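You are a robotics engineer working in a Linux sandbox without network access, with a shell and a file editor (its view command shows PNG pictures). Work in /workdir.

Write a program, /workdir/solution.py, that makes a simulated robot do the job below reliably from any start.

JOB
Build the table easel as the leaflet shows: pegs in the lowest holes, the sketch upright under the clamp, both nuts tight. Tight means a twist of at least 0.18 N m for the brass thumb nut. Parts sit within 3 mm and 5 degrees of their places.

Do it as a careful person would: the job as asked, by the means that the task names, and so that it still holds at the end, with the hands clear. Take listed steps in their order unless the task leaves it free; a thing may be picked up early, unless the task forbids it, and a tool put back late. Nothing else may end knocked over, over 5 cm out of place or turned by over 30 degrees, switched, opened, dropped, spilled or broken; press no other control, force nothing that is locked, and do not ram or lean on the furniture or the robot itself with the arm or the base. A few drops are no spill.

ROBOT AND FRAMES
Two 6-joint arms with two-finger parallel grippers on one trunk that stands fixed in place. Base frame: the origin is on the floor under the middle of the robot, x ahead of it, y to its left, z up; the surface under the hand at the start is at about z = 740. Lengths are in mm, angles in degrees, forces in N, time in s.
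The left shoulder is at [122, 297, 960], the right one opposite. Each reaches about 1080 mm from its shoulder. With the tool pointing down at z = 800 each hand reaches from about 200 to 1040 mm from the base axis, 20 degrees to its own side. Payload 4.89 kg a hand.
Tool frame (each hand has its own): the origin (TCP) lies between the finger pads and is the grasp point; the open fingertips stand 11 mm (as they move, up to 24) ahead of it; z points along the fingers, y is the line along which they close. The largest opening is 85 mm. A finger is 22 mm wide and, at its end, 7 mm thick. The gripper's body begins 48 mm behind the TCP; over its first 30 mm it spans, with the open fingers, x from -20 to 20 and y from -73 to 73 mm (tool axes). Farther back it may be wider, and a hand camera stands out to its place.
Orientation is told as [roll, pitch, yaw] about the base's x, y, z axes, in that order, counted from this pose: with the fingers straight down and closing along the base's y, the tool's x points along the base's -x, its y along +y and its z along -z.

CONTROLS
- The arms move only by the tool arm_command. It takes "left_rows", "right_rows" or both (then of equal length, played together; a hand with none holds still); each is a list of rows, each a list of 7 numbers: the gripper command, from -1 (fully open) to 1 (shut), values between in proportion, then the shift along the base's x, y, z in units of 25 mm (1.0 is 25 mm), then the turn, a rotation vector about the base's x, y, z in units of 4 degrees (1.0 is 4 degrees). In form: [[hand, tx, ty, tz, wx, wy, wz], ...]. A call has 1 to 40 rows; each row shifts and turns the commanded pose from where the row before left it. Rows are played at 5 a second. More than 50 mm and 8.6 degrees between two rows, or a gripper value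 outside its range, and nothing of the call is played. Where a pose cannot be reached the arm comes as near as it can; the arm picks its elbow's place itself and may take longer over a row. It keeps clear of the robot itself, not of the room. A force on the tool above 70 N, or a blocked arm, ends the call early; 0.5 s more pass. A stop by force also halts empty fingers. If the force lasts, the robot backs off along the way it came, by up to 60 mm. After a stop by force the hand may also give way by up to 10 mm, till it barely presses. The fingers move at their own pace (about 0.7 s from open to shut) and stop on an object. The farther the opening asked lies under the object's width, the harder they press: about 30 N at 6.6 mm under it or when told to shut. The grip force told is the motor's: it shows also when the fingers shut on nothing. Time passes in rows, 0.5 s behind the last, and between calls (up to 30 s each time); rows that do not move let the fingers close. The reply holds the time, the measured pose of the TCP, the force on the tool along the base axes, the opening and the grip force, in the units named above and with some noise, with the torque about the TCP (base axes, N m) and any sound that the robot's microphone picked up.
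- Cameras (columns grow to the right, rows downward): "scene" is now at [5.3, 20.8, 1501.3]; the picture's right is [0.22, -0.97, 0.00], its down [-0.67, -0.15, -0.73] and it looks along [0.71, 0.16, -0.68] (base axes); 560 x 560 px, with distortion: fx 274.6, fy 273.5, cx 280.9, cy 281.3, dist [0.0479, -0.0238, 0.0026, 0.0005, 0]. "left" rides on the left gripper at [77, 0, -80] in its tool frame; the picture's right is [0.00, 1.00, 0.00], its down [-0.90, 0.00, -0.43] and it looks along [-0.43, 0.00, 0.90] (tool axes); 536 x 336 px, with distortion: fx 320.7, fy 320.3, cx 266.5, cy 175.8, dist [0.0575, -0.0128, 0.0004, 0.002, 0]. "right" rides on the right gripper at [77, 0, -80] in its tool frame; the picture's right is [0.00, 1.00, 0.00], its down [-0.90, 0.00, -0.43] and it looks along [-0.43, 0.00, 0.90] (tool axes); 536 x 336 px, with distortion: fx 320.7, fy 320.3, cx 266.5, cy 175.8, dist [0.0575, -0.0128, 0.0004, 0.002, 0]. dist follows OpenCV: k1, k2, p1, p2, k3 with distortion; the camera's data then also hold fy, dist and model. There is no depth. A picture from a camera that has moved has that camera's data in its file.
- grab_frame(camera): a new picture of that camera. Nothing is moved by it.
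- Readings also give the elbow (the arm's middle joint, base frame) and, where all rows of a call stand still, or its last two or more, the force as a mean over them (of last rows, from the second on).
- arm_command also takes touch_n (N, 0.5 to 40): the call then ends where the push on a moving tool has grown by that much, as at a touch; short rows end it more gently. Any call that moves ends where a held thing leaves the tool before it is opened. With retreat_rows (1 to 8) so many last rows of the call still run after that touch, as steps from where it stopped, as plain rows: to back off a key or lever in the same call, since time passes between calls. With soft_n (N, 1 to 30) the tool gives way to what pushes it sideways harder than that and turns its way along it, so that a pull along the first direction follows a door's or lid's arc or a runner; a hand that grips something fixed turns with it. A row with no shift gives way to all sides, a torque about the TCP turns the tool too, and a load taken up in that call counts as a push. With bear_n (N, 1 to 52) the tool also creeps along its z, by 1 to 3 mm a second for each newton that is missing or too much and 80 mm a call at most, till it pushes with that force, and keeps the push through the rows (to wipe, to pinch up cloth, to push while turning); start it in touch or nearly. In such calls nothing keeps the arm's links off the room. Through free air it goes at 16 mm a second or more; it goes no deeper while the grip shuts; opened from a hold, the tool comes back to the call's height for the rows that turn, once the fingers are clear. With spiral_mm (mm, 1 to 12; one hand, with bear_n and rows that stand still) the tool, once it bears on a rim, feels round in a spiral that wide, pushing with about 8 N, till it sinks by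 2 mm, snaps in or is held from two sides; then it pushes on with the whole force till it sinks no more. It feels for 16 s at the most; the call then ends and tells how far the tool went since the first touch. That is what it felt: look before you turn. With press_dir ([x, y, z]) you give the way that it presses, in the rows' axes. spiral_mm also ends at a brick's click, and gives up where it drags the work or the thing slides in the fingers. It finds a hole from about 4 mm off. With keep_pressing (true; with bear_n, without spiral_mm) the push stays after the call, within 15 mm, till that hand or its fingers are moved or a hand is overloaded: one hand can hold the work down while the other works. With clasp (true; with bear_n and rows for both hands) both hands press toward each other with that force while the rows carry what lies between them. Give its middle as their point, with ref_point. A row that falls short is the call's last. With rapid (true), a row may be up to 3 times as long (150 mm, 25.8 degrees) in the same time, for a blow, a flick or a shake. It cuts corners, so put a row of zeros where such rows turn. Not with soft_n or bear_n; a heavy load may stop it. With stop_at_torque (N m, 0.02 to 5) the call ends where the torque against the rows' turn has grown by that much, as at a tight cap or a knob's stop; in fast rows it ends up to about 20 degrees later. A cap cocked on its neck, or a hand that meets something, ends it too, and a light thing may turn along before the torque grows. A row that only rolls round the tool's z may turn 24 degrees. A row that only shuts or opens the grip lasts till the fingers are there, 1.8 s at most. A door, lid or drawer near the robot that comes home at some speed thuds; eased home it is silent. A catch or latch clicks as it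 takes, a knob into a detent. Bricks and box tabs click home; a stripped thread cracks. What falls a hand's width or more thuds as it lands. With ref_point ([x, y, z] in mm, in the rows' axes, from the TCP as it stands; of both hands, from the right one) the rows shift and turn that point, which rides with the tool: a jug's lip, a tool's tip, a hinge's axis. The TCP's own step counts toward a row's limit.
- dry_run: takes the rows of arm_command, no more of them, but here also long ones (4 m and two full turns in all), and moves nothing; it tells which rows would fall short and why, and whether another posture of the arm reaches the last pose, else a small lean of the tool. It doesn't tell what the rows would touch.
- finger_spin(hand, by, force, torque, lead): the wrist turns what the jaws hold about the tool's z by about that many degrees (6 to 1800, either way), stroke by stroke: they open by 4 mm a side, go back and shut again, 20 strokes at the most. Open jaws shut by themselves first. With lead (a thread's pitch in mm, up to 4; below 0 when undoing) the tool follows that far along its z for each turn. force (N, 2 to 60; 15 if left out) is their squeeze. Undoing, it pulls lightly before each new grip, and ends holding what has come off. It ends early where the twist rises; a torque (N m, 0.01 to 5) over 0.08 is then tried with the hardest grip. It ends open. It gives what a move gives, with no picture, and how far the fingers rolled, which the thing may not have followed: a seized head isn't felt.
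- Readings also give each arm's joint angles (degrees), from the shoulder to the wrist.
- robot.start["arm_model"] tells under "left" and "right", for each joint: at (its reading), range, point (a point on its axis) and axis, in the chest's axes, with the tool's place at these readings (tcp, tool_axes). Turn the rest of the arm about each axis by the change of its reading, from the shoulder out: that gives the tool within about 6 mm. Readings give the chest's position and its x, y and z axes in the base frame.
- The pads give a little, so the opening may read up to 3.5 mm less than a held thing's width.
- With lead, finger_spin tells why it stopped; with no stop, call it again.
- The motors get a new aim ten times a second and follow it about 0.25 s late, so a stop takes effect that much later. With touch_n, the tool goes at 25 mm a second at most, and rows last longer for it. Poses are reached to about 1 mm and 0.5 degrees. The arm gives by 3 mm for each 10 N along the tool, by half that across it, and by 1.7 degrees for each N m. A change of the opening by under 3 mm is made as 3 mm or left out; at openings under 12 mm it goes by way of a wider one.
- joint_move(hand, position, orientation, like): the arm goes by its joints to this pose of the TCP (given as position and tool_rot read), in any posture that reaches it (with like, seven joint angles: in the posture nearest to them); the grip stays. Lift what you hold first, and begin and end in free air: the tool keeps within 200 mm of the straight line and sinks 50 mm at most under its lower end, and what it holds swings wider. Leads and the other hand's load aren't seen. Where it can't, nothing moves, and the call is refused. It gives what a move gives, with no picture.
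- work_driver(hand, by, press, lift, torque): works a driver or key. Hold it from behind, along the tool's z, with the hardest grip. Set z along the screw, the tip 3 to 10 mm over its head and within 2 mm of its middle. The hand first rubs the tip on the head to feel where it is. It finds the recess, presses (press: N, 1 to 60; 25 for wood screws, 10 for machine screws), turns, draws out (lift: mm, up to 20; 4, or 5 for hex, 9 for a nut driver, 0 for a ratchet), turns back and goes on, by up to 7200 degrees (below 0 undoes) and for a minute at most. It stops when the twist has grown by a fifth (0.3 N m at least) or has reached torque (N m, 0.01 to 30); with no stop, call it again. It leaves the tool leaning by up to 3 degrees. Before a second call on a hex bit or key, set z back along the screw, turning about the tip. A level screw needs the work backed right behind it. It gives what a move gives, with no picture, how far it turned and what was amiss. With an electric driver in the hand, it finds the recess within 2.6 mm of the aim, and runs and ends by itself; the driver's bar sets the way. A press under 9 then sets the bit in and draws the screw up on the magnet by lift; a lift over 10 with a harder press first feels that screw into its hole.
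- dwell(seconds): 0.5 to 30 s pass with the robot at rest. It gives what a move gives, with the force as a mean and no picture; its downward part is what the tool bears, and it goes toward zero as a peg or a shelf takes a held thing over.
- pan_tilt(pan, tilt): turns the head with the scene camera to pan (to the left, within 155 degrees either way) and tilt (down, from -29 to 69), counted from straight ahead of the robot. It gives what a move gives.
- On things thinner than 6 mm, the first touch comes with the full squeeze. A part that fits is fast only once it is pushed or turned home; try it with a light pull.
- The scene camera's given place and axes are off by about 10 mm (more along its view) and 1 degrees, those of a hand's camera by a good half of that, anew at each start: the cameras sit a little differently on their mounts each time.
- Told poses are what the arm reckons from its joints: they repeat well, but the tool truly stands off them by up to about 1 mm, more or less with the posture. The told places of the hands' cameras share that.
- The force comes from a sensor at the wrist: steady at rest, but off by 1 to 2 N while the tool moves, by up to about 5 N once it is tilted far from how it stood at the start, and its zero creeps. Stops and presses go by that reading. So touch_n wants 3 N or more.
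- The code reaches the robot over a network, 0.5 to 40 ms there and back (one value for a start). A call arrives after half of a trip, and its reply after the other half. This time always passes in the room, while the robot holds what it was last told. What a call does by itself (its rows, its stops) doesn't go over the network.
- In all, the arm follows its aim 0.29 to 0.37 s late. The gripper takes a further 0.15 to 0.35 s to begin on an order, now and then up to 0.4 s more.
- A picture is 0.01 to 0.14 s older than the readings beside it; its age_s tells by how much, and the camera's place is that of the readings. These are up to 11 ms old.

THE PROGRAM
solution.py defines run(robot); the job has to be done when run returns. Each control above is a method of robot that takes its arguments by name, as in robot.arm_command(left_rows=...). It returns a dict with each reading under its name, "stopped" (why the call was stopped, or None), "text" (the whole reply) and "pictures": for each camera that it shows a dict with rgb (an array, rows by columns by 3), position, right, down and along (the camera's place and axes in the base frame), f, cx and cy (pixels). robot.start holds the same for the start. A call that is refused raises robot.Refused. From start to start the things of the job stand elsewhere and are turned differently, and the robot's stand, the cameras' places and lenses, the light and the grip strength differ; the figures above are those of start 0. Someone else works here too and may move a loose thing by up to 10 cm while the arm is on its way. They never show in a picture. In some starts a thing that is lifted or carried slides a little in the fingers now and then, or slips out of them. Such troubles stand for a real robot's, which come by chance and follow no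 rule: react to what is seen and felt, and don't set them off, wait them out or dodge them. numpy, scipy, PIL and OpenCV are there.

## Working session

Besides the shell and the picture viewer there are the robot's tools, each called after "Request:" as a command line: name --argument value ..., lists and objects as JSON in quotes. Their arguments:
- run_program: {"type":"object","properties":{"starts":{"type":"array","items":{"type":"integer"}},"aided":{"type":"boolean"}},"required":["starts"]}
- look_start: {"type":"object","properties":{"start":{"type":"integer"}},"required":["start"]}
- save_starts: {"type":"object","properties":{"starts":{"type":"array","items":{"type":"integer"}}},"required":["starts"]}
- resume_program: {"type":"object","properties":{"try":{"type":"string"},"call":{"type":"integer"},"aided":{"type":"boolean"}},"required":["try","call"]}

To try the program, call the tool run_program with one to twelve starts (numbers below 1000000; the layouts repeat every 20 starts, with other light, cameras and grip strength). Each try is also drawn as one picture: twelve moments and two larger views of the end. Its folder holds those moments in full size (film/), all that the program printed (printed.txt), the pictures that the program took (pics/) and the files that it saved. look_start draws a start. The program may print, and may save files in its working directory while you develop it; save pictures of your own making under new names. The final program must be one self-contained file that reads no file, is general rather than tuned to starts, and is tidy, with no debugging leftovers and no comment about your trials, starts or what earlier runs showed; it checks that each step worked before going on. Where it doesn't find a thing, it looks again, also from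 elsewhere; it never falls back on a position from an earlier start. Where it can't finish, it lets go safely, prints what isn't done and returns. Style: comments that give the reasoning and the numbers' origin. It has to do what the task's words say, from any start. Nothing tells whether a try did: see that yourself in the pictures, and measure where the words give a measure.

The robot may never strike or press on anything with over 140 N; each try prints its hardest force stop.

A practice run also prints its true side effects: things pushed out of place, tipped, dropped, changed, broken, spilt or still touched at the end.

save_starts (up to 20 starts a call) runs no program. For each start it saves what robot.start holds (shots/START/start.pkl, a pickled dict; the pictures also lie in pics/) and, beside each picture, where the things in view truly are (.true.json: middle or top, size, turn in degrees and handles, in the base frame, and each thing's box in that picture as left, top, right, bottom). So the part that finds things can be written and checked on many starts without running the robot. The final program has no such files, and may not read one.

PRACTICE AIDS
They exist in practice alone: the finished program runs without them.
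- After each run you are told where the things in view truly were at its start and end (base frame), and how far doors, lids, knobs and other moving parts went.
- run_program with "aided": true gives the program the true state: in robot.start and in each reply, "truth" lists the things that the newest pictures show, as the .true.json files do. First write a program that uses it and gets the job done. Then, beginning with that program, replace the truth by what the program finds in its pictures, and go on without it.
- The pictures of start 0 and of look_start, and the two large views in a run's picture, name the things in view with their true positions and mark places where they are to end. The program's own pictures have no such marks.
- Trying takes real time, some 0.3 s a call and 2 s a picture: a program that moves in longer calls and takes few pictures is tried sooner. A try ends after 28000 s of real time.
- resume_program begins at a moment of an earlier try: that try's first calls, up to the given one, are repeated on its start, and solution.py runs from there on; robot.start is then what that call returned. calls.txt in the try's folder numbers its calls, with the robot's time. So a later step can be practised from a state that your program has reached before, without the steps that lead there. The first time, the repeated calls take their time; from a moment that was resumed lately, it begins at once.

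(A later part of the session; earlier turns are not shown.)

```bash
cd /workdir/dev; cat p5_arm.py; cat p4_fit.py
```

```text
# ---------------------------------------------------------------------------
# One arm: its kinematics, the room it takes, and its moves.
# ---------------------------------------------------------------------------
DOWN = np.diag([-1.0, 1.0, -1.0, 1.0])      # the tool at roll = pitch = yaw = 0
CAMERA = shift(77, 0, -80)                  # the hand camera's mount in the tool frame
CAMERA[:3, :3] = np.array([Y, unit((-0.903, 0, -0.43)), unit((-0.43, 0, 0.903))]).T


class Trouble(Exception):
    """A step did not work out; the text says how."""


def tip_reach(width):
    """How far the fingertips stand ahead of the TCP: 11 mm open, 24 mm nearly shut,
    swinging on 57 mm links in between."""
    return 24 - 57 + np.sqrt(57 ** 2 - (width / 2 - 6.3) ** 2)


def finger_boxes(width):
    """Pad, finger and knuckle on each side, as boxes in the tool frame."""
    tip, y = tip_reach(width), width / 2
    return [(shift(0, side * (y + dy), tip + dz), np.array(half)) for side in (-1, 1)
            for dy, dz, half in ((3.7, -19, (11, 3.7, 19)), (10, -22, (8, 4, 17)), (16, -53, (18, 16, 18)))]


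def pad_shape(width):
    """The edges of the finger pads' inner faces, short of their rounded corners."""
    s, tip = Shape(), tip_reach(width)
    for side in (-1, 1):
        y = side * (width / 2 + 0.1)
        for x in (-11, 11):
            s.edge((x, y, tip - 32), (x, y, tip - 4), -side * Y, step=1.5)
        s.edge((-8, y, tip + 0.2), (8, y, tip + 0.2), -side * Y, step=1.5)
        # The camera sees the finger's end where its rounded corner turns away.
        s.edge((11, y + side * 1.0, tip - 3), (11, y + side * 6.2, tip - 3), X, step=0.5)
    return s


@functools.lru_cache(maxsize=64)
def hand_balls(width):
    """The gripper as balls (x, y, z, radius) in the tool frame."""
    tip, y = tip_reach(width), width / 2
    balls = [(0, 0, -68, 22), (0, 0, -108, 40), (0, 0, -140, 42), (0, 0, -185, 42),   # body and flange
             (-42, 0, -88, 17), (-42, 0, -106, 17), (55, 0, -100, 10), (81, 0, -89, 20)]  # boxes, camera
    for side in (-1, 1):
        balls += [(x, side * (y + 3.5), tip - back, 3.5) for x in (-7.5, 0, 7.5) for back in (3.5, 12, 22)]
        balls += [(0, side * (y + 8), tip - 14, 7), (0, side * (y + 8), tip - 26, 8), (0, side * 25, -68, 21)]
        for x in (-7, 7):
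            balls += [(x, side * (y + 14), tip - 46, 12), (x, side * (38 + 0.28 * width), -50 - 0.1 * width, 12),
                      (x, side * (46 + 0.17 * width), -66 - 0.12 * width, 12)]
    return np.array(balls)


def between(A, B, step=25.0, angle=7.0, spin=0):
    """Poses from A (left out) to B: the TCP goes straight, the tool's axis swings the short
    way, and the tool rolls about that axis, by spin whole turns more than it must."""
    tilt = swing(A[:3, 2], B[:3, 2])
    roll = heading((inv(turn(tilt) @ A) @ B)[:3, 0]) + 360 * spin
    n = max(1, int(np.ceil(max(gap(A, B)[0] / step, np.linalg.norm([*tilt, roll]) / angle))))
    poses = []
    for t in np.arange(1, n + 1) / n:
        T = turn(tilt * t) @ A @ rz(roll * t)
        T[:3, 3] = (1 - t) * A[:3, 3] + t * B[:3, 3]
        poses.append(T)
    return poses


def angle_about(axis, a, b):
    a, b = a - axis * (a @ axis), b - axis * (b @ axis)
    return np.degrees(np.arctan2(axis @ np.cross(a, b), a @ b))


class Arm:
    def __init__(self, robot, side):
        self.robot, self.side = robot, side
        self.sign = 1 if side == "left" else -1
        model = robot.start["arm_model"][side]
        chest = shift(*robot.start["chest position"])
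        chest[:3, :3] = np.array(robot.start["chest axes"]).T
        used = [0, 1, 3, 4, 5, 6]       # the model's third joint is a fixed dummy
        self.at = np.array(model["at"])[used]
        self.range = np.array(model["range"], float)[used]
        self.range[2, 0] += 10          # near a straight elbow, the model's 6 mm of doubt matter
        self.points = apply(chest, np.array(model["point"])[used])
        self.axes = unit(np.array(model["axis"])[used] @ chest[:3, :3].T)
        self.tool = shift(*model["tcp"])
        self.tool[:3, :3] = np.array(model["tool_axes"]).T
        self.tool = chest @ self.tool
        self.mount = CAMERA             # the camera's pose in the tool frame, until it is measured
        self.teal = None                # the tints of the table top in this camera
        self.opening = 85.0             # as asked for
        self.rest = shift(470, 460 * self.sign, 1160) @ DOWN    # where it waits, clear of the work
        self.load = self.hold = None    # the thing in the fingers, and how it was taken
        self.gripped = None             # its pose in the tool frame, going by the grip alone
        self.lost = False               # whether it has slipped out
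        self.way_out = None             # in close quarters: the pose to back straight out to
        self.read(robot.start)
        self.aim = self.pose

    def read(self, reply):
        self.reply = reply
        heard(self)  #DEV
        self.pose = Rotation.from_euler("xyz", reply[self.side + "_tool_rot"], degrees=True).as_rotvec(degrees=True)
        self.pose = shift(*reply[self.side + "_position"]) @ turn(self.pose) @ DOWN
        self.force = np.array(reply.get(self.side + "_mean force", reply[self.side + "_contact_force"]), float)
        self.torque = np.array(reply[self.side + "_ft_torque"], float)
        self.width = float(reply[self.side + "_width"])
        self.squeeze = float(reply[self.side + "_gripper_force"])
        return reply

    def posture(self, T):
        """Joint angles for a tool pose, with the elbow and wrist bent as at the start, and
        the points along the arm; None where the pose is out of reach."""
        up, lift, _, _, cross, roll = self.axes
        p = self.points
        wrist0 = p[5] + roll * ((p[4] - p[5]) @ roll)       # where the last two axes meet
        wrist = apply(T @ inv(self.tool), wrist0)
        offset, out = (wrist0 - p[0]) @ lift, (wrist - p[0])[:2]
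        if np.linalg.norm(out) < abs(offset) + 80:
            return None
        pan = (heading(out) + np.degrees(np.arccos(offset / np.linalg.norm(out))) - heading(lift)) * up[2]
        swivel = shift(*p[0]) @ turn(up * pan) @ shift(*-p[0])
        T, wrist = inv(swivel) @ T, apply(inv(swivel), wrist)
        z0, z = self.tool[:3, 2], T[:3, 2]
        if abs(z @ lift) > 0.94:        # within 20 degrees of the wrist's singular pose
            return None
        pitch = angle_about(lift, np.cross(lift, z0), np.cross(lift, z))
        tilt = turn(lift * pitch)
        bend = angle_about(cross, z0, tilt[:3, :3].T @ z)
        spin = angle_about(roll, self.tool[:3, 0], (tilt @ turn(cross * bend))[:3, :3].T @ T[:3, 0])
        fore_end = wrist + apply(tilt, p[3] - wrist0)
        upper, fore, span = (v - lift * (v @ lift) for v in (p[2] - p[1], p[3] - p[2], fore_end - p[1]))
        a, b, c = (np.linalg.norm(v) for v in (upper, fore, span))
        if not abs(a - b) < c < a + b:
            return None
        elbow = np.degrees(np.arccos((c * c - a * a - b * b) / (2 * a * b))) - angle_about(lift, upper, fore)
        shoulder = angle_about(lift, upper + apply(turn(lift * elbow), fore), span)
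        change = np.array([pan, shoulder, elbow, (pitch - shoulder - elbow) * (self.axes[3] @ lift), bend, spin])
        middle = self.range.mean(1)
        q = middle + wrap(self.at + change - middle)
        knee = p[1] + apply(turn(lift * shoulder), p[2] - p[1])
        chain = [knee + lift * ((p[3] - p[2]) @ lift), fore_end, wrist + apply(tilt, p[4] - wrist0), wrist]
        return q, apply(swivel, chain)

    def tool_at(self, q):
        T = self.tool
        for point, axis, angle in zip(self.points[::-1], self.axes[::-1], (q - self.at)[::-1]):
            T = shift(*point) @ turn(axis * angle) @ shift(*-point) @ T
        return T

    def slack(self, q):
        """Degrees left to the nearest joint stop."""
        return min((q - self.range[:, 0]).min(), (self.range[:, 1] - q).min())

    def allows(self, q, spare):
        """Whether the joints are so many degrees off their stops, and the elbow and wrist
        are not folded so far that the arm may meet its own hand."""
        return self.slack(q) >= spare and q[2] < 154 and q[4] < 145

    def balls(self, T, width, chain):
        """Hand, wrist and forearm as balls in the base frame. The forearm's end is 64 mm in
        radius and the wrist's links 46 mm; each gets the model's 6 mm of doubt on top."""
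        hand = hand_balls(width)
        links = [np.c_[np.linspace(a, b, len(radii)), radii]
                 for a, b, radii in zip(chain, chain[1:], ([70] * 10, (70, 64, 52, 52), (52, 52, 52)))]
        return np.vstack([np.c_[apply(T, hand[:, :3]), hand[:, 3]]] + links)

    def rows(self, poses):
        rows, last = [], self.aim
        for T in poses:
            rows.append([1 - self.opening / 42.5, *(T[:3, 3] - last[:3, 3]) / 25, *rotvec_of(T @ inv(last)) / 4])
            last = T
        return [[float(v) for v in row] for row in rows]

    def play(self, poses, **options):
        """Run through the poses; returns why the arm stopped early, or None."""
        for i in range(0, len(poses), 40):
            chunk = poses[i:i + 40]
            reply = self.read(self.robot.arm_command(**{self.side + "_rows": self.rows(chunk)}, **options))
            self.aim = chunk[-1]
            # A push bends the arm by up to 0.3 mm a newton; any more is a shortfall.
            off, askew = gap(self.aim, self.pose)
            short = off > 6 + 0.35 * np.linalg.norm(self.force) or askew > 4
            if reply["stopped"] or short or "bear_n" in options:
                self.aim = self.pose
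            if self.load and "left the tool" in str(reply["stopped"]):
                self.lost = True
                raise Trouble("the %s has slipped out of the fingers" % self.load.kind)
            if reply["stopped"] or (short and "bear_n" not in options):
                return reply["stopped"] or "the arm fell short"
        return None

    def line(self, T, step=25.0, rest=0, **options):
        """Go straight to T, then stand for some rows, which gives a mean force."""
        return self.play(between(self.aim, T, step) + [T] * rest, **options)

    def settle(self, T):
        """Go to T and take out the millimetre by which the arm stops off its aim."""
        aim = T
        for _ in range(4):
            stopped = self.line(aim, 5, rest=1)
            miss = T[:3, 3] - self.pose[:3, 3]
            if stopped or not 0.3 < np.linalg.norm(miss) < 3:
                break
            aim = moved(aim, miss)
        return stopped

    def back_out(self):
        if self.way_out is not None:
            self.line(self.way_out, 12)
            self.way_out = None

    def jaws(self, opening):
        self.opening = float(np.clip(opening, 0, 85))
        self.play([self.aim] * 3)

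    def look(self):
        return keep(View(self.robot.grab_frame(camera=self.side)["pictures"][self.side], self))  #DEV
        return View(self.robot.grab_frame(camera=self.side)["pictures"][self.side], self)


# ---------------------------------------------------------------------------
# Pictures, and fitting a shape's edges to them.
# ---------------------------------------------------------------------------
class View:
    """A hand camera's picture, with its lens and its pose."""

    def __init__(self, picture, arm):
        self.rgb = np.asarray(picture["rgb"])
        self.size = np.array(self.rgb.shape[1::-1])
        self.f = np.array([picture["f"], picture.get("fy", picture["f"])])
        self.c = np.array([picture["cx"], picture["cy"]])
        self.dist = np.asarray(picture.get("dist", np.zeros(5)), float)
        self.arm, self.tool, self.width = arm, arm.pose, arm.width
        self.load = []      # the boxes of what the hand held, once that is measured
        self.hang()
        # Brightness and two colour differences. Colour weighs double: it tells things
        # apart, while brightness also steps at shadows.
        r, g, b = np.moveaxis(cv2.GaussianBlur(self.rgb.astype(np.float32), (0, 0), 0.6), 2, 0)
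        self.tones = np.dstack([(r + g + b) / 3, r - g, 0.5 * (r + g) - b])

    def hang(self):
        """Set the pose by the arm's camera mount, and mark the pixels that show the fingers.
        The camera's told place strays from the told TCP by about 2 mm, whichever way the
        hand is turned. The fingers go by the TCP, so the camera is hung on that."""
        self.pose = self.tool @ self.arm.mount
        self.blind = self.covered([(self.tool @ T, half) for T, half in finger_boxes(self.width)], 3)

    def covered(self, solids, border):
        """The pixels that the boxes cover, with a border."""
        mask = np.zeros(self.rgb.shape[:2], np.uint8)
        for solid in solids:
            points = apply(inv(self.pose), corners(*solid))
            if points[:, 2].min() > 10:
                cv2.fillConvexPoly(mask, cv2.convexHull(self.pixels(points).astype(np.int32)), 1)
        return cv2.dilate(mask, np.ones((2 * border + 1,) * 2, np.uint8)) > 0

    def tints(self):
        """Logarithms of red over green, blue over green and green. A camera's colour cast
        and gain only add a constant to each."""
        r, g, b = np.moveaxis(np.log(cv2.GaussianBlur(self.rgb.astype(np.float32), (0, 0), 0.8) + 4), 2, 0)
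        return np.dstack([r - g, b - g, g])

    def pixels(self, in_camera):
        x, y = (in_camera[:, :2] / np.maximum(in_camera[:, 2:], 1.0)).T
        k1, k2, p1, p2, k3 = self.dist
        r2 = np.minimum(x * x + y * y, 2.5)
        radial = 1 + r2 * (k1 + r2 * (k2 + r2 * k3))
        return np.c_[x * radial + 2 * p1 * x * y + p2 * (r2 + 2 * x * x),
                     y * radial + p1 * (r2 + 2 * y * y) + 2 * p2 * x * y] * self.f + self.c

    def project(self, points):
        return self.pixels(apply(inv(self.pose), np.reshape(points, (-1, 3))))

    def shows(self, uv, border=3):
        ok = ((uv > border) & (uv < self.size - 1 - border)).all(1)
        ok[ok] = ~self.blind[uv[ok, 1].round().astype(int), uv[ok, 0].round().astype(int)]
        return ok

    def rays(self, uv):
        lens = np.array([[self.f[0], 0, self.c[0]], [0, self.f[1], self.c[1]], [0, 0, 1]])
        p = cv2.undistortPoints(np.reshape(uv, (-1, 1, 2)).astype(float), lens, self.dist).reshape(-1, 2)
        return unit(np.c_[p, np.ones(len(p))] @ self.pose[:3, :3].T)

    def at_height(self, uv, z):
        rays = self.rays(uv)
        return self.pose[:3, 3] + rays * ((z - self.pose[2, 3]) / rays[:, 2:])

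    def steps(self, uv, normal, reach):
        """The steepness of the picture along each normal, every half pixel."""
        offsets = np.arange(-reach - 1, reach + 1.01, 0.5)
        tangent = normal[:, ::-1] * [-1, 1]
        profile = 0
        for side in (-1.2, 0, 1.2):
            grid = (uv + side * tangent)[:, None] + offsets[:, None] * normal[:, None]
            profile = profile + cv2.remap(self.tones, grid.astype(np.float32), None, cv2.INTER_CUBIC,
                                          borderMode=cv2.BORDER_REPLICATE) / 3
        return offsets[2:-2], np.linalg.norm(profile[:, 4:] - profile[:, :-4], axis=2) / 2


class Trace:
    """The edge points of one shape in one picture, each with the steps found near it."""
    FAINT = 2.5     # grey levels a pixel: wood grain and the cameras' noise stay under this

    def __init__(self, view, shape, in_camera, screens=()):
        self.view = view
        eye = inv(in_camera)[:3, 3]
        points, tangents, worth = shape.seen_from(eye)
        cam = apply(in_camera, points)
        uv = view.pixels(cam)
        along = view.pixels(apply(in_camera, points + 0.5 * tangents)) - uv
        keep = (cam[:, 2] > 30) & view.shows(uv) & (np.linalg.norm(along, axis=1) * cam[:, 2] > 0.15 * view.f[0])
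        keep[keep] = ~hidden(points[keep], eye, shape.solids)
        keep[keep] = ~hidden(apply(view.pose, cam[keep]), view.pose[:3, 3], [*screens, *view.load], 0.8)
        self.points, self.uv, self.worth = points[keep], uv[keep], worth[keep]
        self.normal = unit(along[keep])[:, ::-1] * [-1, 1]

    def search(self, reach):
        """Keep the three steepest steps within reach of each point."""
        self.found = np.full((len(self.uv), 3), 1e3)
        self.steep = np.zeros((len(self.uv), 3))
        if len(self.uv):
            offsets, s = self.view.steps(self.uv, self.normal, reach)
            a, b, c = s[:, :-2], s[:, 1:-1], s[:, 2:]
            peaks = np.where((b >= a) & (b > c) & (b > self.FAINT), b, 0)
            where = offsets[1:-1] + 0.25 * (a - c) / np.minimum(a - 2 * b + c, -1e-6)
            best = np.argsort(-peaks, 1)[:, :3]
            self.steep = np.take_along_axis(peaks, best, 1)
            self.found = np.where(self.steep > 0, np.take_along_axis(where, best, 1), 1e3)
        return self

    def across(self, in_camera):
        return ((self.view.pixels(apply(in_camera, self.points)) - self.uv) * self.normal).sum(1)

    def match(self, across, scale):
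        """Each point's distance to its likeliest step, and a weight that discounts strays."""
        miss = self.found - across[:, None]
        weight = self.steep / (self.steep + 8) / (1 + (miss / scale) ** 2) ** 2
        best = weight.argmax(1)[:, None]
        return np.take_along_axis(miss, best, 1)[:, 0], np.take_along_axis(weight, best, 1)[:, 0]


def adjust(sightings, poses, sigma, reaches=(8, 4, 2.5)):
    """Fit parameters so that shapes meet the edges in pictures.

    sightings: (view, shape, screens) each; poses(x): each shape's pose in its
    camera's frame; sigma: how far each parameter may be off beforehand.
    Returns the parameters and the last traces with their misses.
    """
    sigma = np.asarray(sigma, float)
    x = np.zeros(len(sigma))
    for reach in reaches:
        traces = [Trace(view, shape, T, screens).search(reach)
                  for (view, shape, screens), T in zip(sightings, poses(x))]

        def across(at):
            return [t.across(T) for t, T in zip(traces, poses(at))]

        start, x0 = np.concatenate(across(x)), x.copy()
        slope = np.array([(np.concatenate(across(x + 0.01 * e)) - start) / 0.01 for e in np.eye(len(x))]).T
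        cuts = np.cumsum([len(t.uv) for t in traces])[:-1]
        for scale in np.geomspace(0.8 * reach, 0.25 * reach, 6):
            now = np.split(start + slope @ (x - x0), cuts)
            miss, weight = map(np.concatenate, zip(*[t.match(a, scale) for t, a in zip(traces, now)]))
            # Neighbouring points share their errors, so each counts as good to 1 px only.
            normal = slope.T @ (slope * weight[:, None]) + np.diag(sigma ** -2)
            x = x + np.linalg.solve(normal, slope.T @ (weight * miss) - x / sigma ** 2)
    for t, a in zip(traces, across(x)):
        t.miss = t.match(a, 1.0)[0]
    return x, traces
```

```bash
cd /workdir/runs; python3 - <<'E'
import glob,re,collections
rows=[]
for f in sorted(glob.glob('0[3-7]*/log.txt')):
    cur=None
    for l in open(f):
        m=re.search(r'take (\w+) (\w+) merit (\S+) cost (\S+)',l)
        if m:
            cur=None
            if m[1]=='washer': cur=[f[:-8],l.split()[0],m[2],float(m[4]),[]]; rows.append(cur)
        m=re.search(r'landed (\S+) (\S+)',l)
        if m and cur: cur[4].append(float(m[1]))
        if 'TROUBLE' in l and cur: cur[4].append(l.strip()[14:70]); cur=None
        m=re.search(r'result washer (\[.*?\]) (\S+)',l)
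        if m and cur: cur.append(m[2])
by=collections.defaultdict(list)
for r in rows:
    if len(r[4])==1 and isinstance(r[4][0],float): by[r[3]].append(r[4][0])
    elif r[4]: print(r)
import numpy as np
for k,v in by.items(): print(k,len(v),np.percentile(v,[0,5,25,50,75,95,100]).round(2))
E
awk '{print $1,$2,$4}' 075_start227/calls.txt | sed -n 470,560p | paste -sd' ' | sed 's/arm_command/A/g; s/grab_frame/G/g' | fold -w 200
```

```text
['030_start20', '127.3', 'right', 0.0, ['the fingers met something on the way down to the washer']]
['030_start20', '255.8', 'right', 9.0, ['the washer is not where it was']]
['030_start23', '238.2', 'right', 9.0, ['the fingers did not close on the washer']]
['030_start23', '254.8', 'right', 9.0, ['the fingers did not close on the washer']]
['030_start25', '245.5', 'right', 9.0, ['the fingers did not close on the washer']]
['030_start25', '265.5', 'right', 9.0, ['the fingers did not close on the washer']]
['030_start26', '284.8', 'right', 9.0, ['the fingers did not close on the washer']]
['030_start27', '286.1', 'right', 9.0, ['the fingers did not close on the washer']]
['030_start27', '301.7', 'right', 9.0, ['the fingers met something on the way down to the washer']]
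['030_start28', '138.3', 'right', 0.0, ['the washer is not where it was']]
['030_start29', '95.3', 'right', 0.0, ['the fingers met something on the way down to the washer']]
['030_start29', '134.9', 'right', 0.0, ['the fingers met something on the way down to the washer']]
['030_start29', '248.7', 'right', 9.0, ['the fingers met something on the way down to the washer']]
['030_start30', '122.2', 'right', 0.0, ['the fingers met something on the way down to the washer']]
['030_start30', '246.6', 'right', 9.0, ['the fingers did not close on the washer']]
['030_start31', '125.7', 'right', 0.0, ['the washer is not where it was']]
['030_start31', '243.2', 'right', 9.0, ['the fingers did not close on the washer']]
['030_start31', '261.8', 'right', 9.0, ['the fingers did not close on the washer']]
['032_start23', '80.4', 'right', 0.0, ['the washer is not where it was']]
['032_start25', '66.6', 'right', 0.0, ['the washer is not where it was']]
['034_start67', '649.1', 'right', 0.0, ['forced drop of the washer']]
['034_start68', '815.7', 'right', 2.0, ['forced drop of the washer']]
['035_start78', '809.9', 'right', 2.0, ['the washer has slipped out of the fingers']]
['035_start78', '880.7', 'right', 9.0, ['the washer has slipped out of the fingers']]
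['039_start90', '648.9', 'right', 0.0, ['the washer is not seen in its place']]
['044_start138', '559.8', 'right', 2.0, [9.11, 9.36, 9.44, 2.86]]
['045_start157', '1469.6', 'right', 9.0, [' the fingers met something on the way down to the washer']]
['047_start167', '1119.8', 'right', 0.0, [6.83, 6.89, 3.21]]
['047_start167', '1171.9', 'right', 0.0, [7.24, 7.05, 5.2]]
0.0 29 [1.68 1.97 2.64 2.99 3.14 3.42 3.91]
2.0 41 [0.68 2.39 3.26 3.95 4.22 4.7  5.71]
9.0 1 [0.02 0.02 0.02 0.02 0.02 0.02 0.02]
470 764.1 A 471 764.1 G 472 768.2 A 473 771.0 A 474 771.0 G 475 773.9 A 476 775.6 A 477 777.2 A 478 783.4 A 479 783.4 G 480 785.2 A 481 785.2 G 482 787.1 A 483 787.1 G 484 788.5 A 485 789.7 A 486 790.
5 A 487 791.3 A 488 792.1 A 489 793.1 A 490 794.0 A 491 795.0 A 492 796.0 A 493 796.8 A 494 797.6 A 495 798.4 A 496 860.6 finger_spin 497 923.4 finger_spin 498 968.6 finger_spin 499 969.8 A 500 971.0 
A 501 971.0 G 502 975.9 A 503 975.9 G 504 979.2 A 505 979.2 G 506 982.0 A 507 982.0 G 508 984.6 A 509 984.6 G 510 986.8 A 511 986.8 G 512 990.2 A 513 991.9 A 514 991.9 G 515 993.9 A 516 993.9 G 517 99
6.7 A 518 996.7 G 519 999.5 A 520 999.5 G 521 1001.3 A 522 1001.3 G 523 1004.0 A 524 1004.0 G 525 1006.8 A 526 1008.4 A 527 1008.4 G 528 1010.4 A 529 1010.4 G 530 1013.2 A 531 1013.2 G 532 1016.0 A 53
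3 1016.0 G 534 1018.0 A 535 1018.0 G 536 1020.6 A 537 1020.6 G 538 1031.9 A 539 1031.9 G 540 1034.7 A 541 1034.7 G 542 1037.3 A 543 1037.3 G 544 1039.5 A 545 1039.5 G 546 1041.8 A 547 1041.8 G 548 104
8.2 A 549 1048.2 G 550 1051.6 A 551 1051.6 G 552 1054.4 A 553 1054.4 G 554 1057.0 A 555 1057.0 G 556 1059.2 A 557 1059.3 G 558 1062.8 A 559 1064.6 A 560 1064.6 G
```

```bash
cd /workdir/dev; cat p6_room.py; cat t_st.py; cat t_hunt.py | head -40
```

```text
# ---------------------------------------------------------------------------
# What stands where, and ways for an arm between those things.
# ---------------------------------------------------------------------------
class Thing:
    def __init__(self, kind, pose, shape=None):
        self.kind, self.pose = kind, pose
        self.shape = shape or SHAPES[kind]
        self.held = None        # its pose in the tool frame while it is carried
        self.place = None       # its pose in the base's frame once it is built in
        self.turned = 0         # of a nut: how far it is screwed on, in degrees

    def solids(self):
        return placed(self.shape, self.pose)

    def hull(self):
        """Points on its solids' edges, in its own frame, at most 15 mm apart."""
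        points = []
        for pose, half in self.shape.solids:
            grid = [np.linspace(-h, h, 2 + int(h / 7.5)) for h in half]
            cloud = np.array(list(itertools.product(*grid)))
            points.append(apply(pose, cloud[(np.abs(cloud) > half - 1e-6).sum(1) >= 2]))
        return np.vstack(points)

    def outline(self):
        return np.vstack([corners(*solid) for solid in self.solids()])

    def middle(self):
        return (self.outline().min(0) + self.outline().max(0)) / 2

    def footprint(self, border=0):
        centre, size, angle = cv2.minAreaRect(self.outline()[:, :2].astype(np.float32))
        return centre, (size[0] + 2 * border, size[1] + 2 * border), angle


class Obstacles:
    """Boxes, balls and the table top, for measuring how near an arm comes to them."""

    def __init__(self, solids, balls, table):
        solids = solids + [(shift(0, 0, table - 100), np.array([2000.0, 2000.0, 100.0]))]
        back = np.array([inv(pose) for pose, _ in solids])
        self.axes, self.origins = back[:, :3, :3].reshape(-1, 3).T, back[:, :3, 3].ravel()
        self.half = np.ravel([half for _, half in solids])
        self.balls = np.reshape(balls, (-1, 4))

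    def gaps(self, balls):
        out = (np.abs(balls[:, :3] @ self.axes + self.origins) - self.half).reshape(len(balls), -1, 3)
        to_boxes = np.sqrt((np.maximum(out, 0) ** 2).sum(2).min(1))
        to_balls = (cdist(balls[:, :3], self.balls[:, :3]) - self.balls[:, 3]).min(1, initial=np.inf)
        return np.minimum(to_boxes, to_balls) - balls[:, 3]


def detour(arm, start, goal, free):
    """The poses of a winding way, or None. From both ends, trees of free steps of the joints
    grow towards random postures and towards each other, until they meet."""
    ends = [arm.posture(T)[0] for T in (start, goal)]
    trees, chance = [[[q]] for q in ends], np.random.default_rng(0)
    levers = np.array([16, 16, 10, 5, 5, 5])    # the most that a degree of each joint moves the hand, in mm

    def grow(tree, target):
        way = min(tree, key=lambda way: np.abs(way[-1] - target) @ levers)
        for q in np.linspace(way[-1], target, 2 + int(np.abs(way[-1] - target) @ levers / 32)):
            if not free(arm.tool_at(q)):
                break
            way = way + [q]
            tree.append(way)
        return way

    for first in (0, 1) * 200:
        one = grow(trees[first], chance.uniform(np.min(ends, 0) - 40, np.max(ends, 0) + 40))
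        two = grow(trees[1 - first], one[-1])
        if np.allclose(one[-1], two[-1]):
            return [arm.tool_at(q) for q in (two + one[::-1] if first else one + two[::-1])] + [goal]
    return None


class Room:
    def __init__(self, robot):
        self.arms = [Arm(robot, "left"), Arm(robot, "right")]
        self.table = 740.0      # as the task tells it, until the cameras have measured it
        self.top = None         # the table top's outline
        self.things = []

    def other(self, arm):
        return self.arms[arm is self.arms[0]]

    def solids(self, but=()):
        """The boxes of all things; those in a hand are first moved to where it is now."""
        for arm in self.arms:
            if arm.load:
                arm.load.pose = arm.pose @ arm.load.held
        return [s for t in self.things if t not in but for s in t.solids()]

    def obstacles(self, arm, but=(), other_at=None):
        """All that is in an arm's way, with the other arm where it is, or at the given poses."""
        other, balls = self.other(arm), []
        for pose in other_at or [other.pose]:
            posture = other.posture(pose)
            if posture:     # with 6 mm for the doubt in the arms' model
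                balls += [b + [0, 0, 0, 6] for b in other.balls(pose, other.width, posture[1]) if b[3] > 7.5]
        return Obstacles(self.solids([arm.load, *but]), balls, self.table)

    def clearances(self, arm, poses, obstacles, width=None, load=None, close=False):
        """Yields the clearance at each pose; -inf where the arm cannot follow.
        load: points that ride along, in the tool frame. close: the fingertips are meant to
        come near and their place is well known, so their clearance counts four times."""
        last = None
        for T in poses:
            posture = arm.posture(T)
            # Grips are planned 2 degrees farther from the stops than ways, which must still
            # reach them when the load sits a little off. A jump of 60 degrees between
            # neighbouring poses means a way across a stop.
            if posture is None or not arm.allows(posture[0], 3 if close else 1) \
                    or (last is not None and np.abs(posture[0] - last).max() > 60):
                yield -np.inf
                return
            last = posture[0]
            # Empty fingers take up to 1.5 s, or 300 mm of the way, to come to a new opening.
            settled = arm.load is None and np.linalg.norm((T - arm.aim)[:3, 3]) > 300
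            balls = arm.balls(T, max(arm.opening, 0 if settled else arm.width) if width is None else width, posture[1])
            if load is not None:
                balls = np.vstack([balls, np.c_[apply(T, load), np.zeros(len(load))]])
            yield (obstacles.gaps(balls) * np.where(close & (balls[:, 3] < 9), 4, 1)).min()

    def room_along(self, *way, enough=-np.inf, **options):
        """The least of the clearances, or the first that is not enough."""
        least = np.inf
        for room in self.clearances(*way, **options):
            least = min(least, room)
            if least < enough:
                break
        return least

    def route(self, arm, goal, start=None):
        """Poses that lead to the goal clear of everything: straight if that is free, else
        lifted, else by way of the open air in front of the arm's shoulder, else by a detour."""
        start = arm.aim if start is None else start
        obstacles = self.obstacles(arm)
        load = None if arm.load is None else apply(arm.load.held, arm.load.hull())
        ends = [self.room_along(arm, [T], obstacles, load=load) for T in (start, goal)]
        if ends[1] <= 0:
            return None
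        if ends[0] == -np.inf:      # screwing or backing off may leave a joint at its stop
            nearby = (moved(start @ rz(roll), (-back, 0, 0)) for back in (0, 12, 25, 40) for roll in (0, -8, 8))
            clear = next((T for T in nearby if self.room_along(arm, [T], obstacles, load=load) > 0), None)
            poses = None if clear is None else self.route(arm, goal, clear)
            return poses and between(start, clear) + poses

        def raised(T):
            return [T, T @ shift(0, 0, -70)] + [moved(T, (0, 0, dz)) for dz in (60, 130, 210, 300)
                                                if T[2, 3] + dz < self.table + 520]

        hubs = [None]
        for x, y, z in ((520, 250, 400), (520, 0, 420), (480, 380, 250), (650, 250, 480), (400, 200, 300)):
            for T in (start, goal, DOWN):
                hubs.append(T.copy())
                hubs[-1][:3, 3] = x, arm.sign * y, self.table + z
        ways = [[T for T in (start, a, hub, b, goal) if T is not None]
                for a in raised(start) for b in raised(goal) for hub in hubs]
        ways.sort(key=lambda w: np.linalg.norm(np.diff([T[:3, 3] for T in w], axis=0), axis=1).sum() + 150 * len(w))
        legs = {}

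        def need(T, margin, gain):
            """25 mm is kept in the open. At an end and straight above it, nearly what the end
            itself has will do; any way aside has to gain room as it goes."""
            return min(margin, *(room - 2 + gain * np.hypot(*(T - end)[:2, 3])
                                 for end, room in zip((start, goal), ends)))

        def leg(A, B, *rule):
            key = A.tobytes(), B.tobytes(), rule
            if key not in legs:
                legs[key] = [] if np.allclose(A, B) else None
                for spin in (0, 1, -1) if legs[key] is None else ():
                    poses = [A] + between(A, B, 20, 6, spin)
                    if all(room >= need(T, *rule)
                           for T, room in zip(poses, self.clearances(arm, poses, obstacles, load=load))):
                        legs[key] = between(A, B, 40, 8, spin)
                        break
            return legs[key]

        for rule in ((25, 0.25), (10, 0.05)):
            log("  route", rule) if rule[0] < 25 else 0  #DEV
            for way in ways:
                poses = []
                for A, B in zip(way, way[1:]):
                    part = leg(A, B, *rule)
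                    if part is None:
                        break
                    poses += part + part[-1:]       # a row's rest keeps the corner from being cut
                else:
                    return poses or [goal]
        log("  route detour")  #DEV
        # The trunk reaches to x = 200, and the hand keeps well ahead of it.
        return detour(arm, start, goal,
                      lambda T: T[0, 3] > 350 and self.room_along(arm, [T], obstacles, load=load) >= need(T, 20, 0.1))

    def guard_allows(self, arm, poses, busy):
        """Whether the robot's own guard, which keeps the arms wider apart than their shapes
        need, lets one arm go through the poses and then the other through the busy ones."""
        other = self.other(arm)
        poses = [moved(poses[0], (0, 150 * arm.sign, 150))] + poses
        reply = arm.robot.dry_run(**{arm.side + "_rows": arm.rows(poses + poses[-1:] * len(busy)),
                                     other.side + "_rows": other.rows([other.aim] * len(poses) + busy)})
        log("  guard", reply["text"][:150])  #DEV
        return not any(key.endswith("would fall short") for key in reply)

    def travel(self, arm, goal):
        poses = self.route(arm, goal)
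        if poses is None:
            raise Trouble("no free way for the %s arm" % arm.side)
        stopped = arm.play(poses)
        if stopped:
            raise Trouble("the %s arm stopped on its way: %s" % (arm.side, stopped))
        # A stop or a press leaves the robot's own aim unknown by some mm. In free air the
        # pose shows it again, to the 1 mm and 0.5 degrees within which poses are reached.
        off, askew = gap(arm.aim, arm.pose)
        log("  arrived", off, askew)  #DEV
        if off > 1.2 or askew > 0.5:
            arm.aim = arm.pose
from offline import *
g=load('x_dev.py'); globals().update(g); g['log']=lambda *a:print(*[('%.2f'%x if isinstance(x,float) else x) for x in a]); g['extra']=lambda a:''
def state(run,n):
    W=Job(FakeRobot(0)); DEV['W']=W; restore(W,pickle.load(open(f'/workdir/runs/{run}/state_{n:02d}.pkl','rb')))
    for a in W.arms: a.pose=a.aim=a.rest
    return W
# whole survey, offline, on the tours after forced drops; close-ups are those taken at the true places
from vw import *
import sys,time
V='-v' in sys.argv; LOG=[]
if not V: g['log']=lambda *a:LOG.append(a)
DEV['shots']=False
for s in [a for a in sys.argv[1:] if a[0]!='-']:
    d=f'/workdir/runs/030_start{s}/'; D=pickle.load(open(d+'lies.pkl','rb')); t0=time.time(); LOG.clear()
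    vs=[load(None,d+f'v{i:03d}.pkl') for i in range(D['tour'],D['tour']+D['n'])]; W=vs[-1][0]; W.tour=lambda n:[v[2] for v in vs]
    W.doubted={k for k,_,_,_ in D['lies']}; miss=[]
    def close(arm,c,scale):
        for k,t,a,b in D['lies']:
            if np.hypot(*(c-t['centre'])[:2])<14: return [load(None,d+f'v{i:03d}.pkl')[2] for i in range(a,b+1)]
        miss.append(c.round())
        if W.things[-1].kind=='block': return [load(None,d+f'v{i:03d}.pkl')[2] for k,t,a,b in D['lies'] if k=='peg' and t['centre'][2]==767 for i in range(a,b+1)]
        return []
    W.close_ups=close; DEV['W']=W; W.survey(0); line=''
    for k,t,a,b in D['lies']:
        near=[(np.abs(apply(o.pose,(o.hull().min(0)+o.hull().max(0))/2)-t['centre']).max(),np.degrees(np.arccos(np.clip(o.pose[2,2],-1,1)))) for o in W.things if o.kind==k]
        e,tilt=min(near,default=(999,0))
        if e>2.5 or min(abs(tilt-t['tilt']),abs(180-tilt-t['tilt']) if k in('washer','rail') else 99)>6: line+=' BAD %s z%d tilt%d (%.0f,%.0f)'%(k,t['centre'][2],t['tilt'],e,tilt)
    print(s,' '.join('%s%.2f'%(l[1][:2],l[2]) if l[0]=='  hunt' else '>%.2f'%l[1] for l in LOG if l[0] in('  hunt','    close')),line,'missing',[k for k in LOOKS if W.missing(k)],'elsewhere',len(miss)//2,'%.0fs'%(time.time()-t0),flush=True)
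```

```bash
cd /workdir/dev; awk '$1>1119 && $1<1165' ../runs/047_start167/log.txt | cut -c1-170 | head -60
cat > z_229.py <<'E'
# experiment: look at the washer just before it was let go
def run(robot):
    job=Job(robot); DEV['W']=job; L,R=job.arms
    (x,y,yaw),n=(616,120,-70.3),8
    job.base=Thing('base',shift(x,y,740)@rz(yaw)); job.base.place=shift(); job.things=[job.base]
    for kind,place in STEPS[:n]:
        t=Thing(kind,job.base.pose@place); t.place=EASEL@inv(FEET)@place if kind=='upright' else place; t.pose=job.base.pose@t.place; job.things.append(t)
    job.things.append(Thing('unknown',shift(1180,0,740),plain_shape((640,1600,275))))
    goal=job.base.pose@STEPS[8][1]
    log('R',R.pose,R.force,R.torque,R.width,'L',L.pose[:3,3],L.width); log('goal',goal)
    log('tcp in goal',(inv(goal)@R.pose))
    def tr(cam): log('truth',[(t['name'],t['centre'],t['tilt']) for t in robot.grab_frame(camera=cam).get('truth',[]) if 'washer' in t['name'] or 'rail' in t['name']])
    L.opening=85; R.opening=0
    R.look(); tr('right')
    for pitch,yw,d in ((-55,-90,170),(-50,-30,170),(-45,0,190),(-45,-60,150),(-45,-130,170)):
        tool=rz(yw)@ry(pitch)@DOWN
        log('view',pitch,yw,len(job.view_from(L,moved(tool,goal[:3,3]-apply(tool@CAMERA,(0,-25,d+80))))))
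    tr('left')
    job.park(L)
    R.line(moved(R.pose,goal[:3,2]*0.5)); R.look(); tr('right')
    R.line(moved(R.pose,goal[:3,2]*5)); R.look(); tr('right'); log(R.force,R.width)
    R.line(moved(R.pose,goal[:3,2]*25)); R.look(); tr('right')
    for d in ((24,36),(24,-36),(22,0)):
        T=R.aim; R.line(moved(T,d[1]*T[:3,1]+d[0]*np.cross(T[:3,1],goal[:3,2])-13*goal[:3,2]),12,rest=1); R.look(); R.line(T,12)
E
python3 build.py z_229.py
```

```text
1119.8   result [ 0.17  1.1  -0.62 -0.05 -0.31  0.17] 0.91 1 [0.91, 0.92, 0.51]
1119.8 == checkpoint 11
1119.8 take washer right merit -3.9 cost 0.0 opening 43
1125.0   arrived 1.05 0.22
1128.1   arrived 0.69 0.40
1128.1 sight washer [ 0.04 -0.27  0.18 -0.   -0.   -0.  ] 0.86
1131.1   down [ 0.3   0.81  0.18 -0.    0.   -0.41] [-0.4 -0.6 -0.3] None 
1132.8   shut [ 0.3   0.81  0.08 -0.   -0.1  -0.01] 19.10 24.80 [-0.36 -0.21 -0.02]
1140.3   arrived 1.72 0.24
1140.3   in hand [-0.1  -0.03 -0.02 -0.    0.   -0.  ] 0.86
1140.3   easel [ 1.1   0.56 -0.27  0.    0.    0.18] 0.79
1140.3   mate [ 0.17  0.1   0.08 -0.11  0.17 -0.  ] 0.78 top [0.8  0.53 0.08]
1142.1   in hand [-0.13 -0.01 -0.02 -0.    0.   -0.  ] 0.75
1142.1   loose [ 0.67 -1.06 -0.01] 0.79 0.78
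1142.1   mate [-0.08 -0.05  0.39  0.01 -0.04  0.  ] 0.78 top [0.58 0.43 0.47]
1144.7   in hand [ 1.73 -0.03  0.05 -0.   -0.   -0.  ] 0.57
1144.7   loose [ 1.86 -0.5  -3.93] 0.80 0.76
1144.7   SLID
1144.7   mate [-0.06 -0.13  0.37 -0.05 -0.03 -0.  ] 0.81 top [0.4  0.49 0.84]
1146.6   in hand [ 0.05 -0.04 -0.02 -0.    0.   -0.  ] 0.80
1146.6   mate [ 0.   -0.26  0.08 -0.06 -0.01 -0.  ] 0.80 top [0.38 0.45 0.92]
1151.9      [ 0.03 -0.1  12.56  0.09 -0.02  0.27] [0. 0. 0.] [0. 0. 0.] 19.10
1152.7      [ 0.72 -0.29  9.95  0.09 -0.02  0.27] [ 0.14  0.89 -0.02] [-0.15  0.04  0.  ] 19.10
1153.5      [-0.06 -0.07  7.85  0.09 -0.02  0.27] [ 0.05  0.71 -0.33] [-0.11  0.01  0.01] 19.10
1154.4      [ 0.44 -0.27  6.83  0.16 -0.14  0.29] [-0.64  0.79  4.22] [-0.1  -0.08  0.01] 19.10
1154.4   landed 6.83 5.90
1154.4   stuck 0 0 6.83
1159.2      [-0.09 -0.27  9.69  0.09 -0.02  0.27] [0. 0. 0.] [0. 0. 0.] 19.10
1160.1      [ 0.36 -0.66  6.95  0.19 -0.05  0.29] [0.08 0.5  0.8 ] [-0.07  0.02  0.01] 19.10
1160.9      [-0.33 -0.27  6.89  0.16 -0.14  0.29] [0.32 0.43 4.73] [-0.05  0.05  0.01] 19.10
1160.9   landed 6.89 6.10
1160.9   stuck 1.90 0.00 6.89
2481 lines
```

Request:
resume_program --try "075_start229" --call 468 --aided true

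```text
start 229: the program ran to its end; ended at 828 s after 32 calls; force stops 0; side effects: none; picture: runs/076_start229/film.png
truly, at the start (base frame, mm): easel base middle [631.0, 122.0, 770.0], turned -179.0 degrees; canvas ledge middle [907.0, 143.0, 749.0], turned 162.0 degrees; sketched canvas middle [904.0, -28.0, 811.0], turned -100.0 degrees; canvas clamp middle [737.0, 431.0, 749.0], turned -78.0 degrees; top rail middle [846.0, 450.0, 746.0], turned -82.0 degrees; steel water cup middle [543.0, -47.0, 765.0], turned 104.0 degrees; easel upright middle [532.0, 382.0, 748.0], turned 5.0 degrees; ledge peg middle [534.0, 13.0, 764.0], turned 11.0 degrees; brass washer middle [633.0, -59.0, 769.0], turned -89.0 degrees; easel upright middle [656.0, 430.0, 748.0], turned 2.0 degrees; ledge peg middle [790.0, -22.0, 764.0], turned 148.0 degrees; brass washer middle [634.0, -114.0, 769.0], turned -89.0 degrees; brass thumb nut middle [631.0, -189.0, 767.0], turned -89.0 degrees; brass thumb nut middle [687.0, -188.0, 767.0], turned -89.0 degrees; small parts block middle [658.0, -128.0, 754.0], turned -89.0 degrees; canvas holder middle [904.0, -28.0, 755.0], turned -100.0 degrees
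truly, at the end (base frame, mm): easel base middle [616.0, 120.0, 770.0], turned -70.0 degrees; canvas ledge middle [644.0, 130.0, 845.0], turned -70.0 degrees; sketched canvas middle [649.0, 131.0, 912.0], turned -70.0 degrees; canvas clamp middle [668.0, 138.0, 976.0], turned -71.0 degrees; top rail middle [681.0, 143.0, 998.0], turned -71.0 degrees; steel water cup middle [543.0, -47.0, 765.0], turned 104.0 degrees; easel upright middle [680.0, 79.0, 888.0], turned -70.0 degrees; brass washer middle [640.0, 198.0, 995.0], turned 35.0 degrees; easel upright middle [640.0, 191.0, 888.0], turned -70.0 degrees; brass washer middle [634.0, -114.0, 769.0], turned -89.0 degrees; brass thumb nut middle [631.0, -189.0, 767.0], turned -89.0 degrees; brass thumb nut middle [687.0, -188.0, 767.0], turned -89.0 degrees
```

```bash
cd /workdir; cp dev/final_074.py solution.py; cat runs/076_start229/log.txt | cut -c1-260; ls runs/076_start229 runs/076_start229/pics | head -60; ls runs/076_start229/pics | wc -l
```

```text
 797.2 R [[  -1.     0.     0.   469.4]
 [   0.     1.     0.  -461.4]
 [  -0.     0.    -1.  1159.4]
 [   0.     0.     0.     1. ]] [-0.6  0.1  0.2] [-0.01 -0.02 -0.03] 85.10 L [ 662.4  196.5 1036.3] 19.60
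 797.2 goal [[   0.34    0.92    0.18  660.16]
 [  -0.94    0.33    0.06  199.54]
 [   0.     -0.19    0.98 1004.52]
 [   0.      0.      0.      1.  ]]
 797.2 tcp in goal [[  -0.34   -0.94   -0.    557.95]
 [  -0.92    0.33    0.19 -424.29]
 [  -0.18    0.07   -0.98   76.74]
 [   0.      0.      0.      1.  ]]
 797.2 truth [('top rail', [681.0, 143.0, 998.0], 169), ('brass washer', [658.0, 198.0, 1016.0], 10), ('brass washer', [634.0, -114.0, 769.0], 0)]
 800.3 view -55 -90 1
 802.8 view -50 -30 1
 804.6 view -45 0 1
 807.1 view -45 -60 1
 809.9 view -45 -130 1
 809.9 truth [('top rail', [681.0, 143.0, 998.0], 169), ('brass washer', [640.0, 198.0, 995.0], 44), ('brass washer', [634.0, -114.0, 769.0], 0)]
 814.5   arrived 3.48 0.22
 816.6 truth [('top rail', [681.0, 143.0, 998.0], 169), ('brass washer', [640.0, 198.0, 995.0], 44), ('brass washer', [634.0, -114.0, 769.0], 0)]
 817.5 truth [('top rail', [681.0, 143.0, 998.0], 169), ('brass washer', [640.0, 198.0, 995.0], 44), ('brass washer', [634.0, -114.0, 769.0], 0)]
 817.5 [-0.4  0.2  0.2] 0.00
 818.7 truth [('top rail', [681.0, 143.0, 998.0], 169), ('brass washer', [640.0, 198.0, 995.0], 44), ('brass washer', [634.0, -114.0, 769.0], 0)]
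runs/076_start229:
calls.txt
film
film.png
log.txt
pics
printed.txt
solution.py
v001.pkl
v002.pkl
v003.pkl
v004.pkl
v005.pkl
v006.pkl
v007.pkl
v008.pkl
v009.pkl
v010.pkl
v011.pkl
v012.pkl

runs/076_start229/pics:
517_right.json
517_right.png
518_right.json
518_right.png
520_left.json
520_left.png
522_left.json
522_left.png
524_left.json
524_left.png
526_left.json
526_left.png
528_left.json
528_left.png
529_left.json
529_left.png
533_right.json
533_right.png
534_right.json
534_right.png
536_right.json
536_right.png
537_right.json
537_right.png
539_right.json
539_right.png
540_right.json
540_right.png
542_right.json
542_right.png
545_right.json
545_right.png
548_right.json
548_right.png
34
```

```bash
cd /workdir/dev; cat > z_229.py <<'E'
# experiment: look at the washer just before it was let go
def run(robot):
    job=Job(robot); DEV['W']=job; H,O=job.arms
    (x,y,yaw),n=(616,120,-70.3),8
    job.base=Thing('base',shift(x,y,740)@rz(yaw)); job.base.place=shift(); job.things=[job.base]
    for kind,place in STEPS[:n]:
        t=Thing(kind,job.base.pose@place); t.place=EASEL@inv(FEET)@place if kind=='upright' else place; t.pose=job.base.pose@t.place; job.things.append(t)
    job.things.append(Thing('unknown',shift(1180,0,740),plain_shape((640,1600,275))))
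    goal=job.base.pose@STEPS[8][1]
    log('H',H.pose,H.force,H.torque,H.width)
    log('tcp in goal',(inv(goal)@H.pose))
    def tr(cam): log('truth',H.pose[:3,3],[(t['name'],t['centre'],t['tilt'],apply(inv(H.pose),t['centre']).round(1)) for t in robot.grab_frame(camera=cam).get('truth',[]) if 'washer' in t['name'] and t['centre'][2]>800])
    H.opening=0
    H.look(); tr('left')
    for pitch,yw,d in ((-55,90,170),(-50,30,170),(-45,0,190),(-45,60,150)):
        tool=rz(yw)@ry(pitch)@DOWN
        log('view',pitch,yw,len(job.view_from(O,moved(tool,goal[:3,3]-apply(tool@CAMERA,(0,-25,d+80))))))
    job.park(O)
    H.line(moved(H.pose,goal[:3,2]*5)); H.look(); tr('left'); log(H.force,H.width)
    H.line(moved(H.pose,goal[:3,2]*22)); H.look(); tr('left')
    for d in ((24,36),(24,-36),(22,0)):
        T=H.aim; H.line(moved(T,d[1]*T[:3,1]+d[0]*np.cross(T[:3,1],goal[:3,2])-13*goal[:3,2]),12,rest=1); H.look(); tr('left'); H.line(T,12)
    H.line(moved(H.aim,(0,0,30)))
    # calibrate the holding camera with the washer still in hand
    views=[]
    for pitch,yw,d,_ in CLOSE_UPS:
        tool=rz(-yw)@ry(pitch)@DOWN
        views+=job.view_from(H,moved(tool,apply(job.base.pose,(0,0,30))-apply(tool@CAMERA,(0,0,1.1*d))))
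    for _ in range(2):
        pose,edges=calibrate(H,views,job.base.pose,job.solids([job.base])); log('cal',len(views),edges,untwist(inv(CAMERA)@H.mount),pose[:3,3]); job.move_easel(pose@inv(job.base.pose))
    H.look()
E
python3 build.py z_229.py
```

```text
2488 lines
```

Request:
resume_program --try "075_start229" --call 468 --aided true

```text
start 229: the program ran to its end; ended at 839 s after 40 calls; force stops 0; side effects: ez washer0 is still touched; picture: runs/077_start229/film.png
truly, at the start (base frame, mm): easel base middle [631.0, 122.0, 770.0], turned -179.0 degrees; canvas ledge middle [907.0, 143.0, 749.0], turned 162.0 degrees; sketched canvas middle [904.0, -28.0, 811.0], turned -100.0 degrees; canvas clamp middle [737.0, 431.0, 749.0], turned -78.0 degrees; top rail middle [846.0, 450.0, 746.0], turned -82.0 degrees; steel water cup middle [543.0, -47.0, 765.0], turned 104.0 degrees; easel upright middle [532.0, 382.0, 748.0], turned 5.0 degrees; ledge peg middle [534.0, 13.0, 764.0], turned 11.0 degrees; brass washer middle [633.0, -59.0, 769.0], turned -89.0 degrees; easel upright middle [656.0, 430.0, 748.0], turned 2.0 degrees; ledge peg middle [790.0, -22.0, 764.0], turned 148.0 degrees; brass washer middle [634.0, -114.0, 769.0], turned -89.0 degrees; brass thumb nut middle [631.0, -189.0, 767.0], turned -89.0 degrees; brass thumb nut middle [687.0, -188.0, 767.0], turned -89.0 degrees; small parts block middle [658.0, -128.0, 754.0], turned -89.0 degrees; canvas holder middle [904.0, -28.0, 755.0], turned -100.0 degrees
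truly, at the end (base frame, mm): easel base middle [616.0, 120.0, 770.0], turned -70.0 degrees; canvas ledge middle [644.0, 130.0, 845.0], turned -70.0 degrees; sketched canvas middle [649.0, 130.0, 912.0], turned -70.0 degrees; canvas clamp middle [668.0, 138.0, 976.0], turned -71.0 degrees; top rail middle [681.0, 143.0, 998.0], turned -70.0 degrees; steel water cup middle [543.0, -47.0, 765.0], turned 104.0 degrees; easel upright middle [680.0, 78.0, 888.0], turned -70.0 degrees; ledge peg middle [614.0, 182.0, 831.0], turned 111.0 degrees; brass washer middle [616.0, 67.0, 1079.0], turned 158.0 degrees; easel upright middle [640.0, 191.0, 888.0], turned -70.0 degrees; ledge peg middle [654.0, 69.0, 831.0], turned -64.0 degrees; brass washer middle [634.0, -114.0, 769.0], turned -89.0 degrees; brass thumb nut middle [631.0, -189.0, 767.0], turned -89.0 degrees; brass thumb nut middle [687.0, -188.0, 767.0], turned -89.0 degrees; small parts block middle [658.0, -128.0, 754.0], turned -89.0 degrees
```

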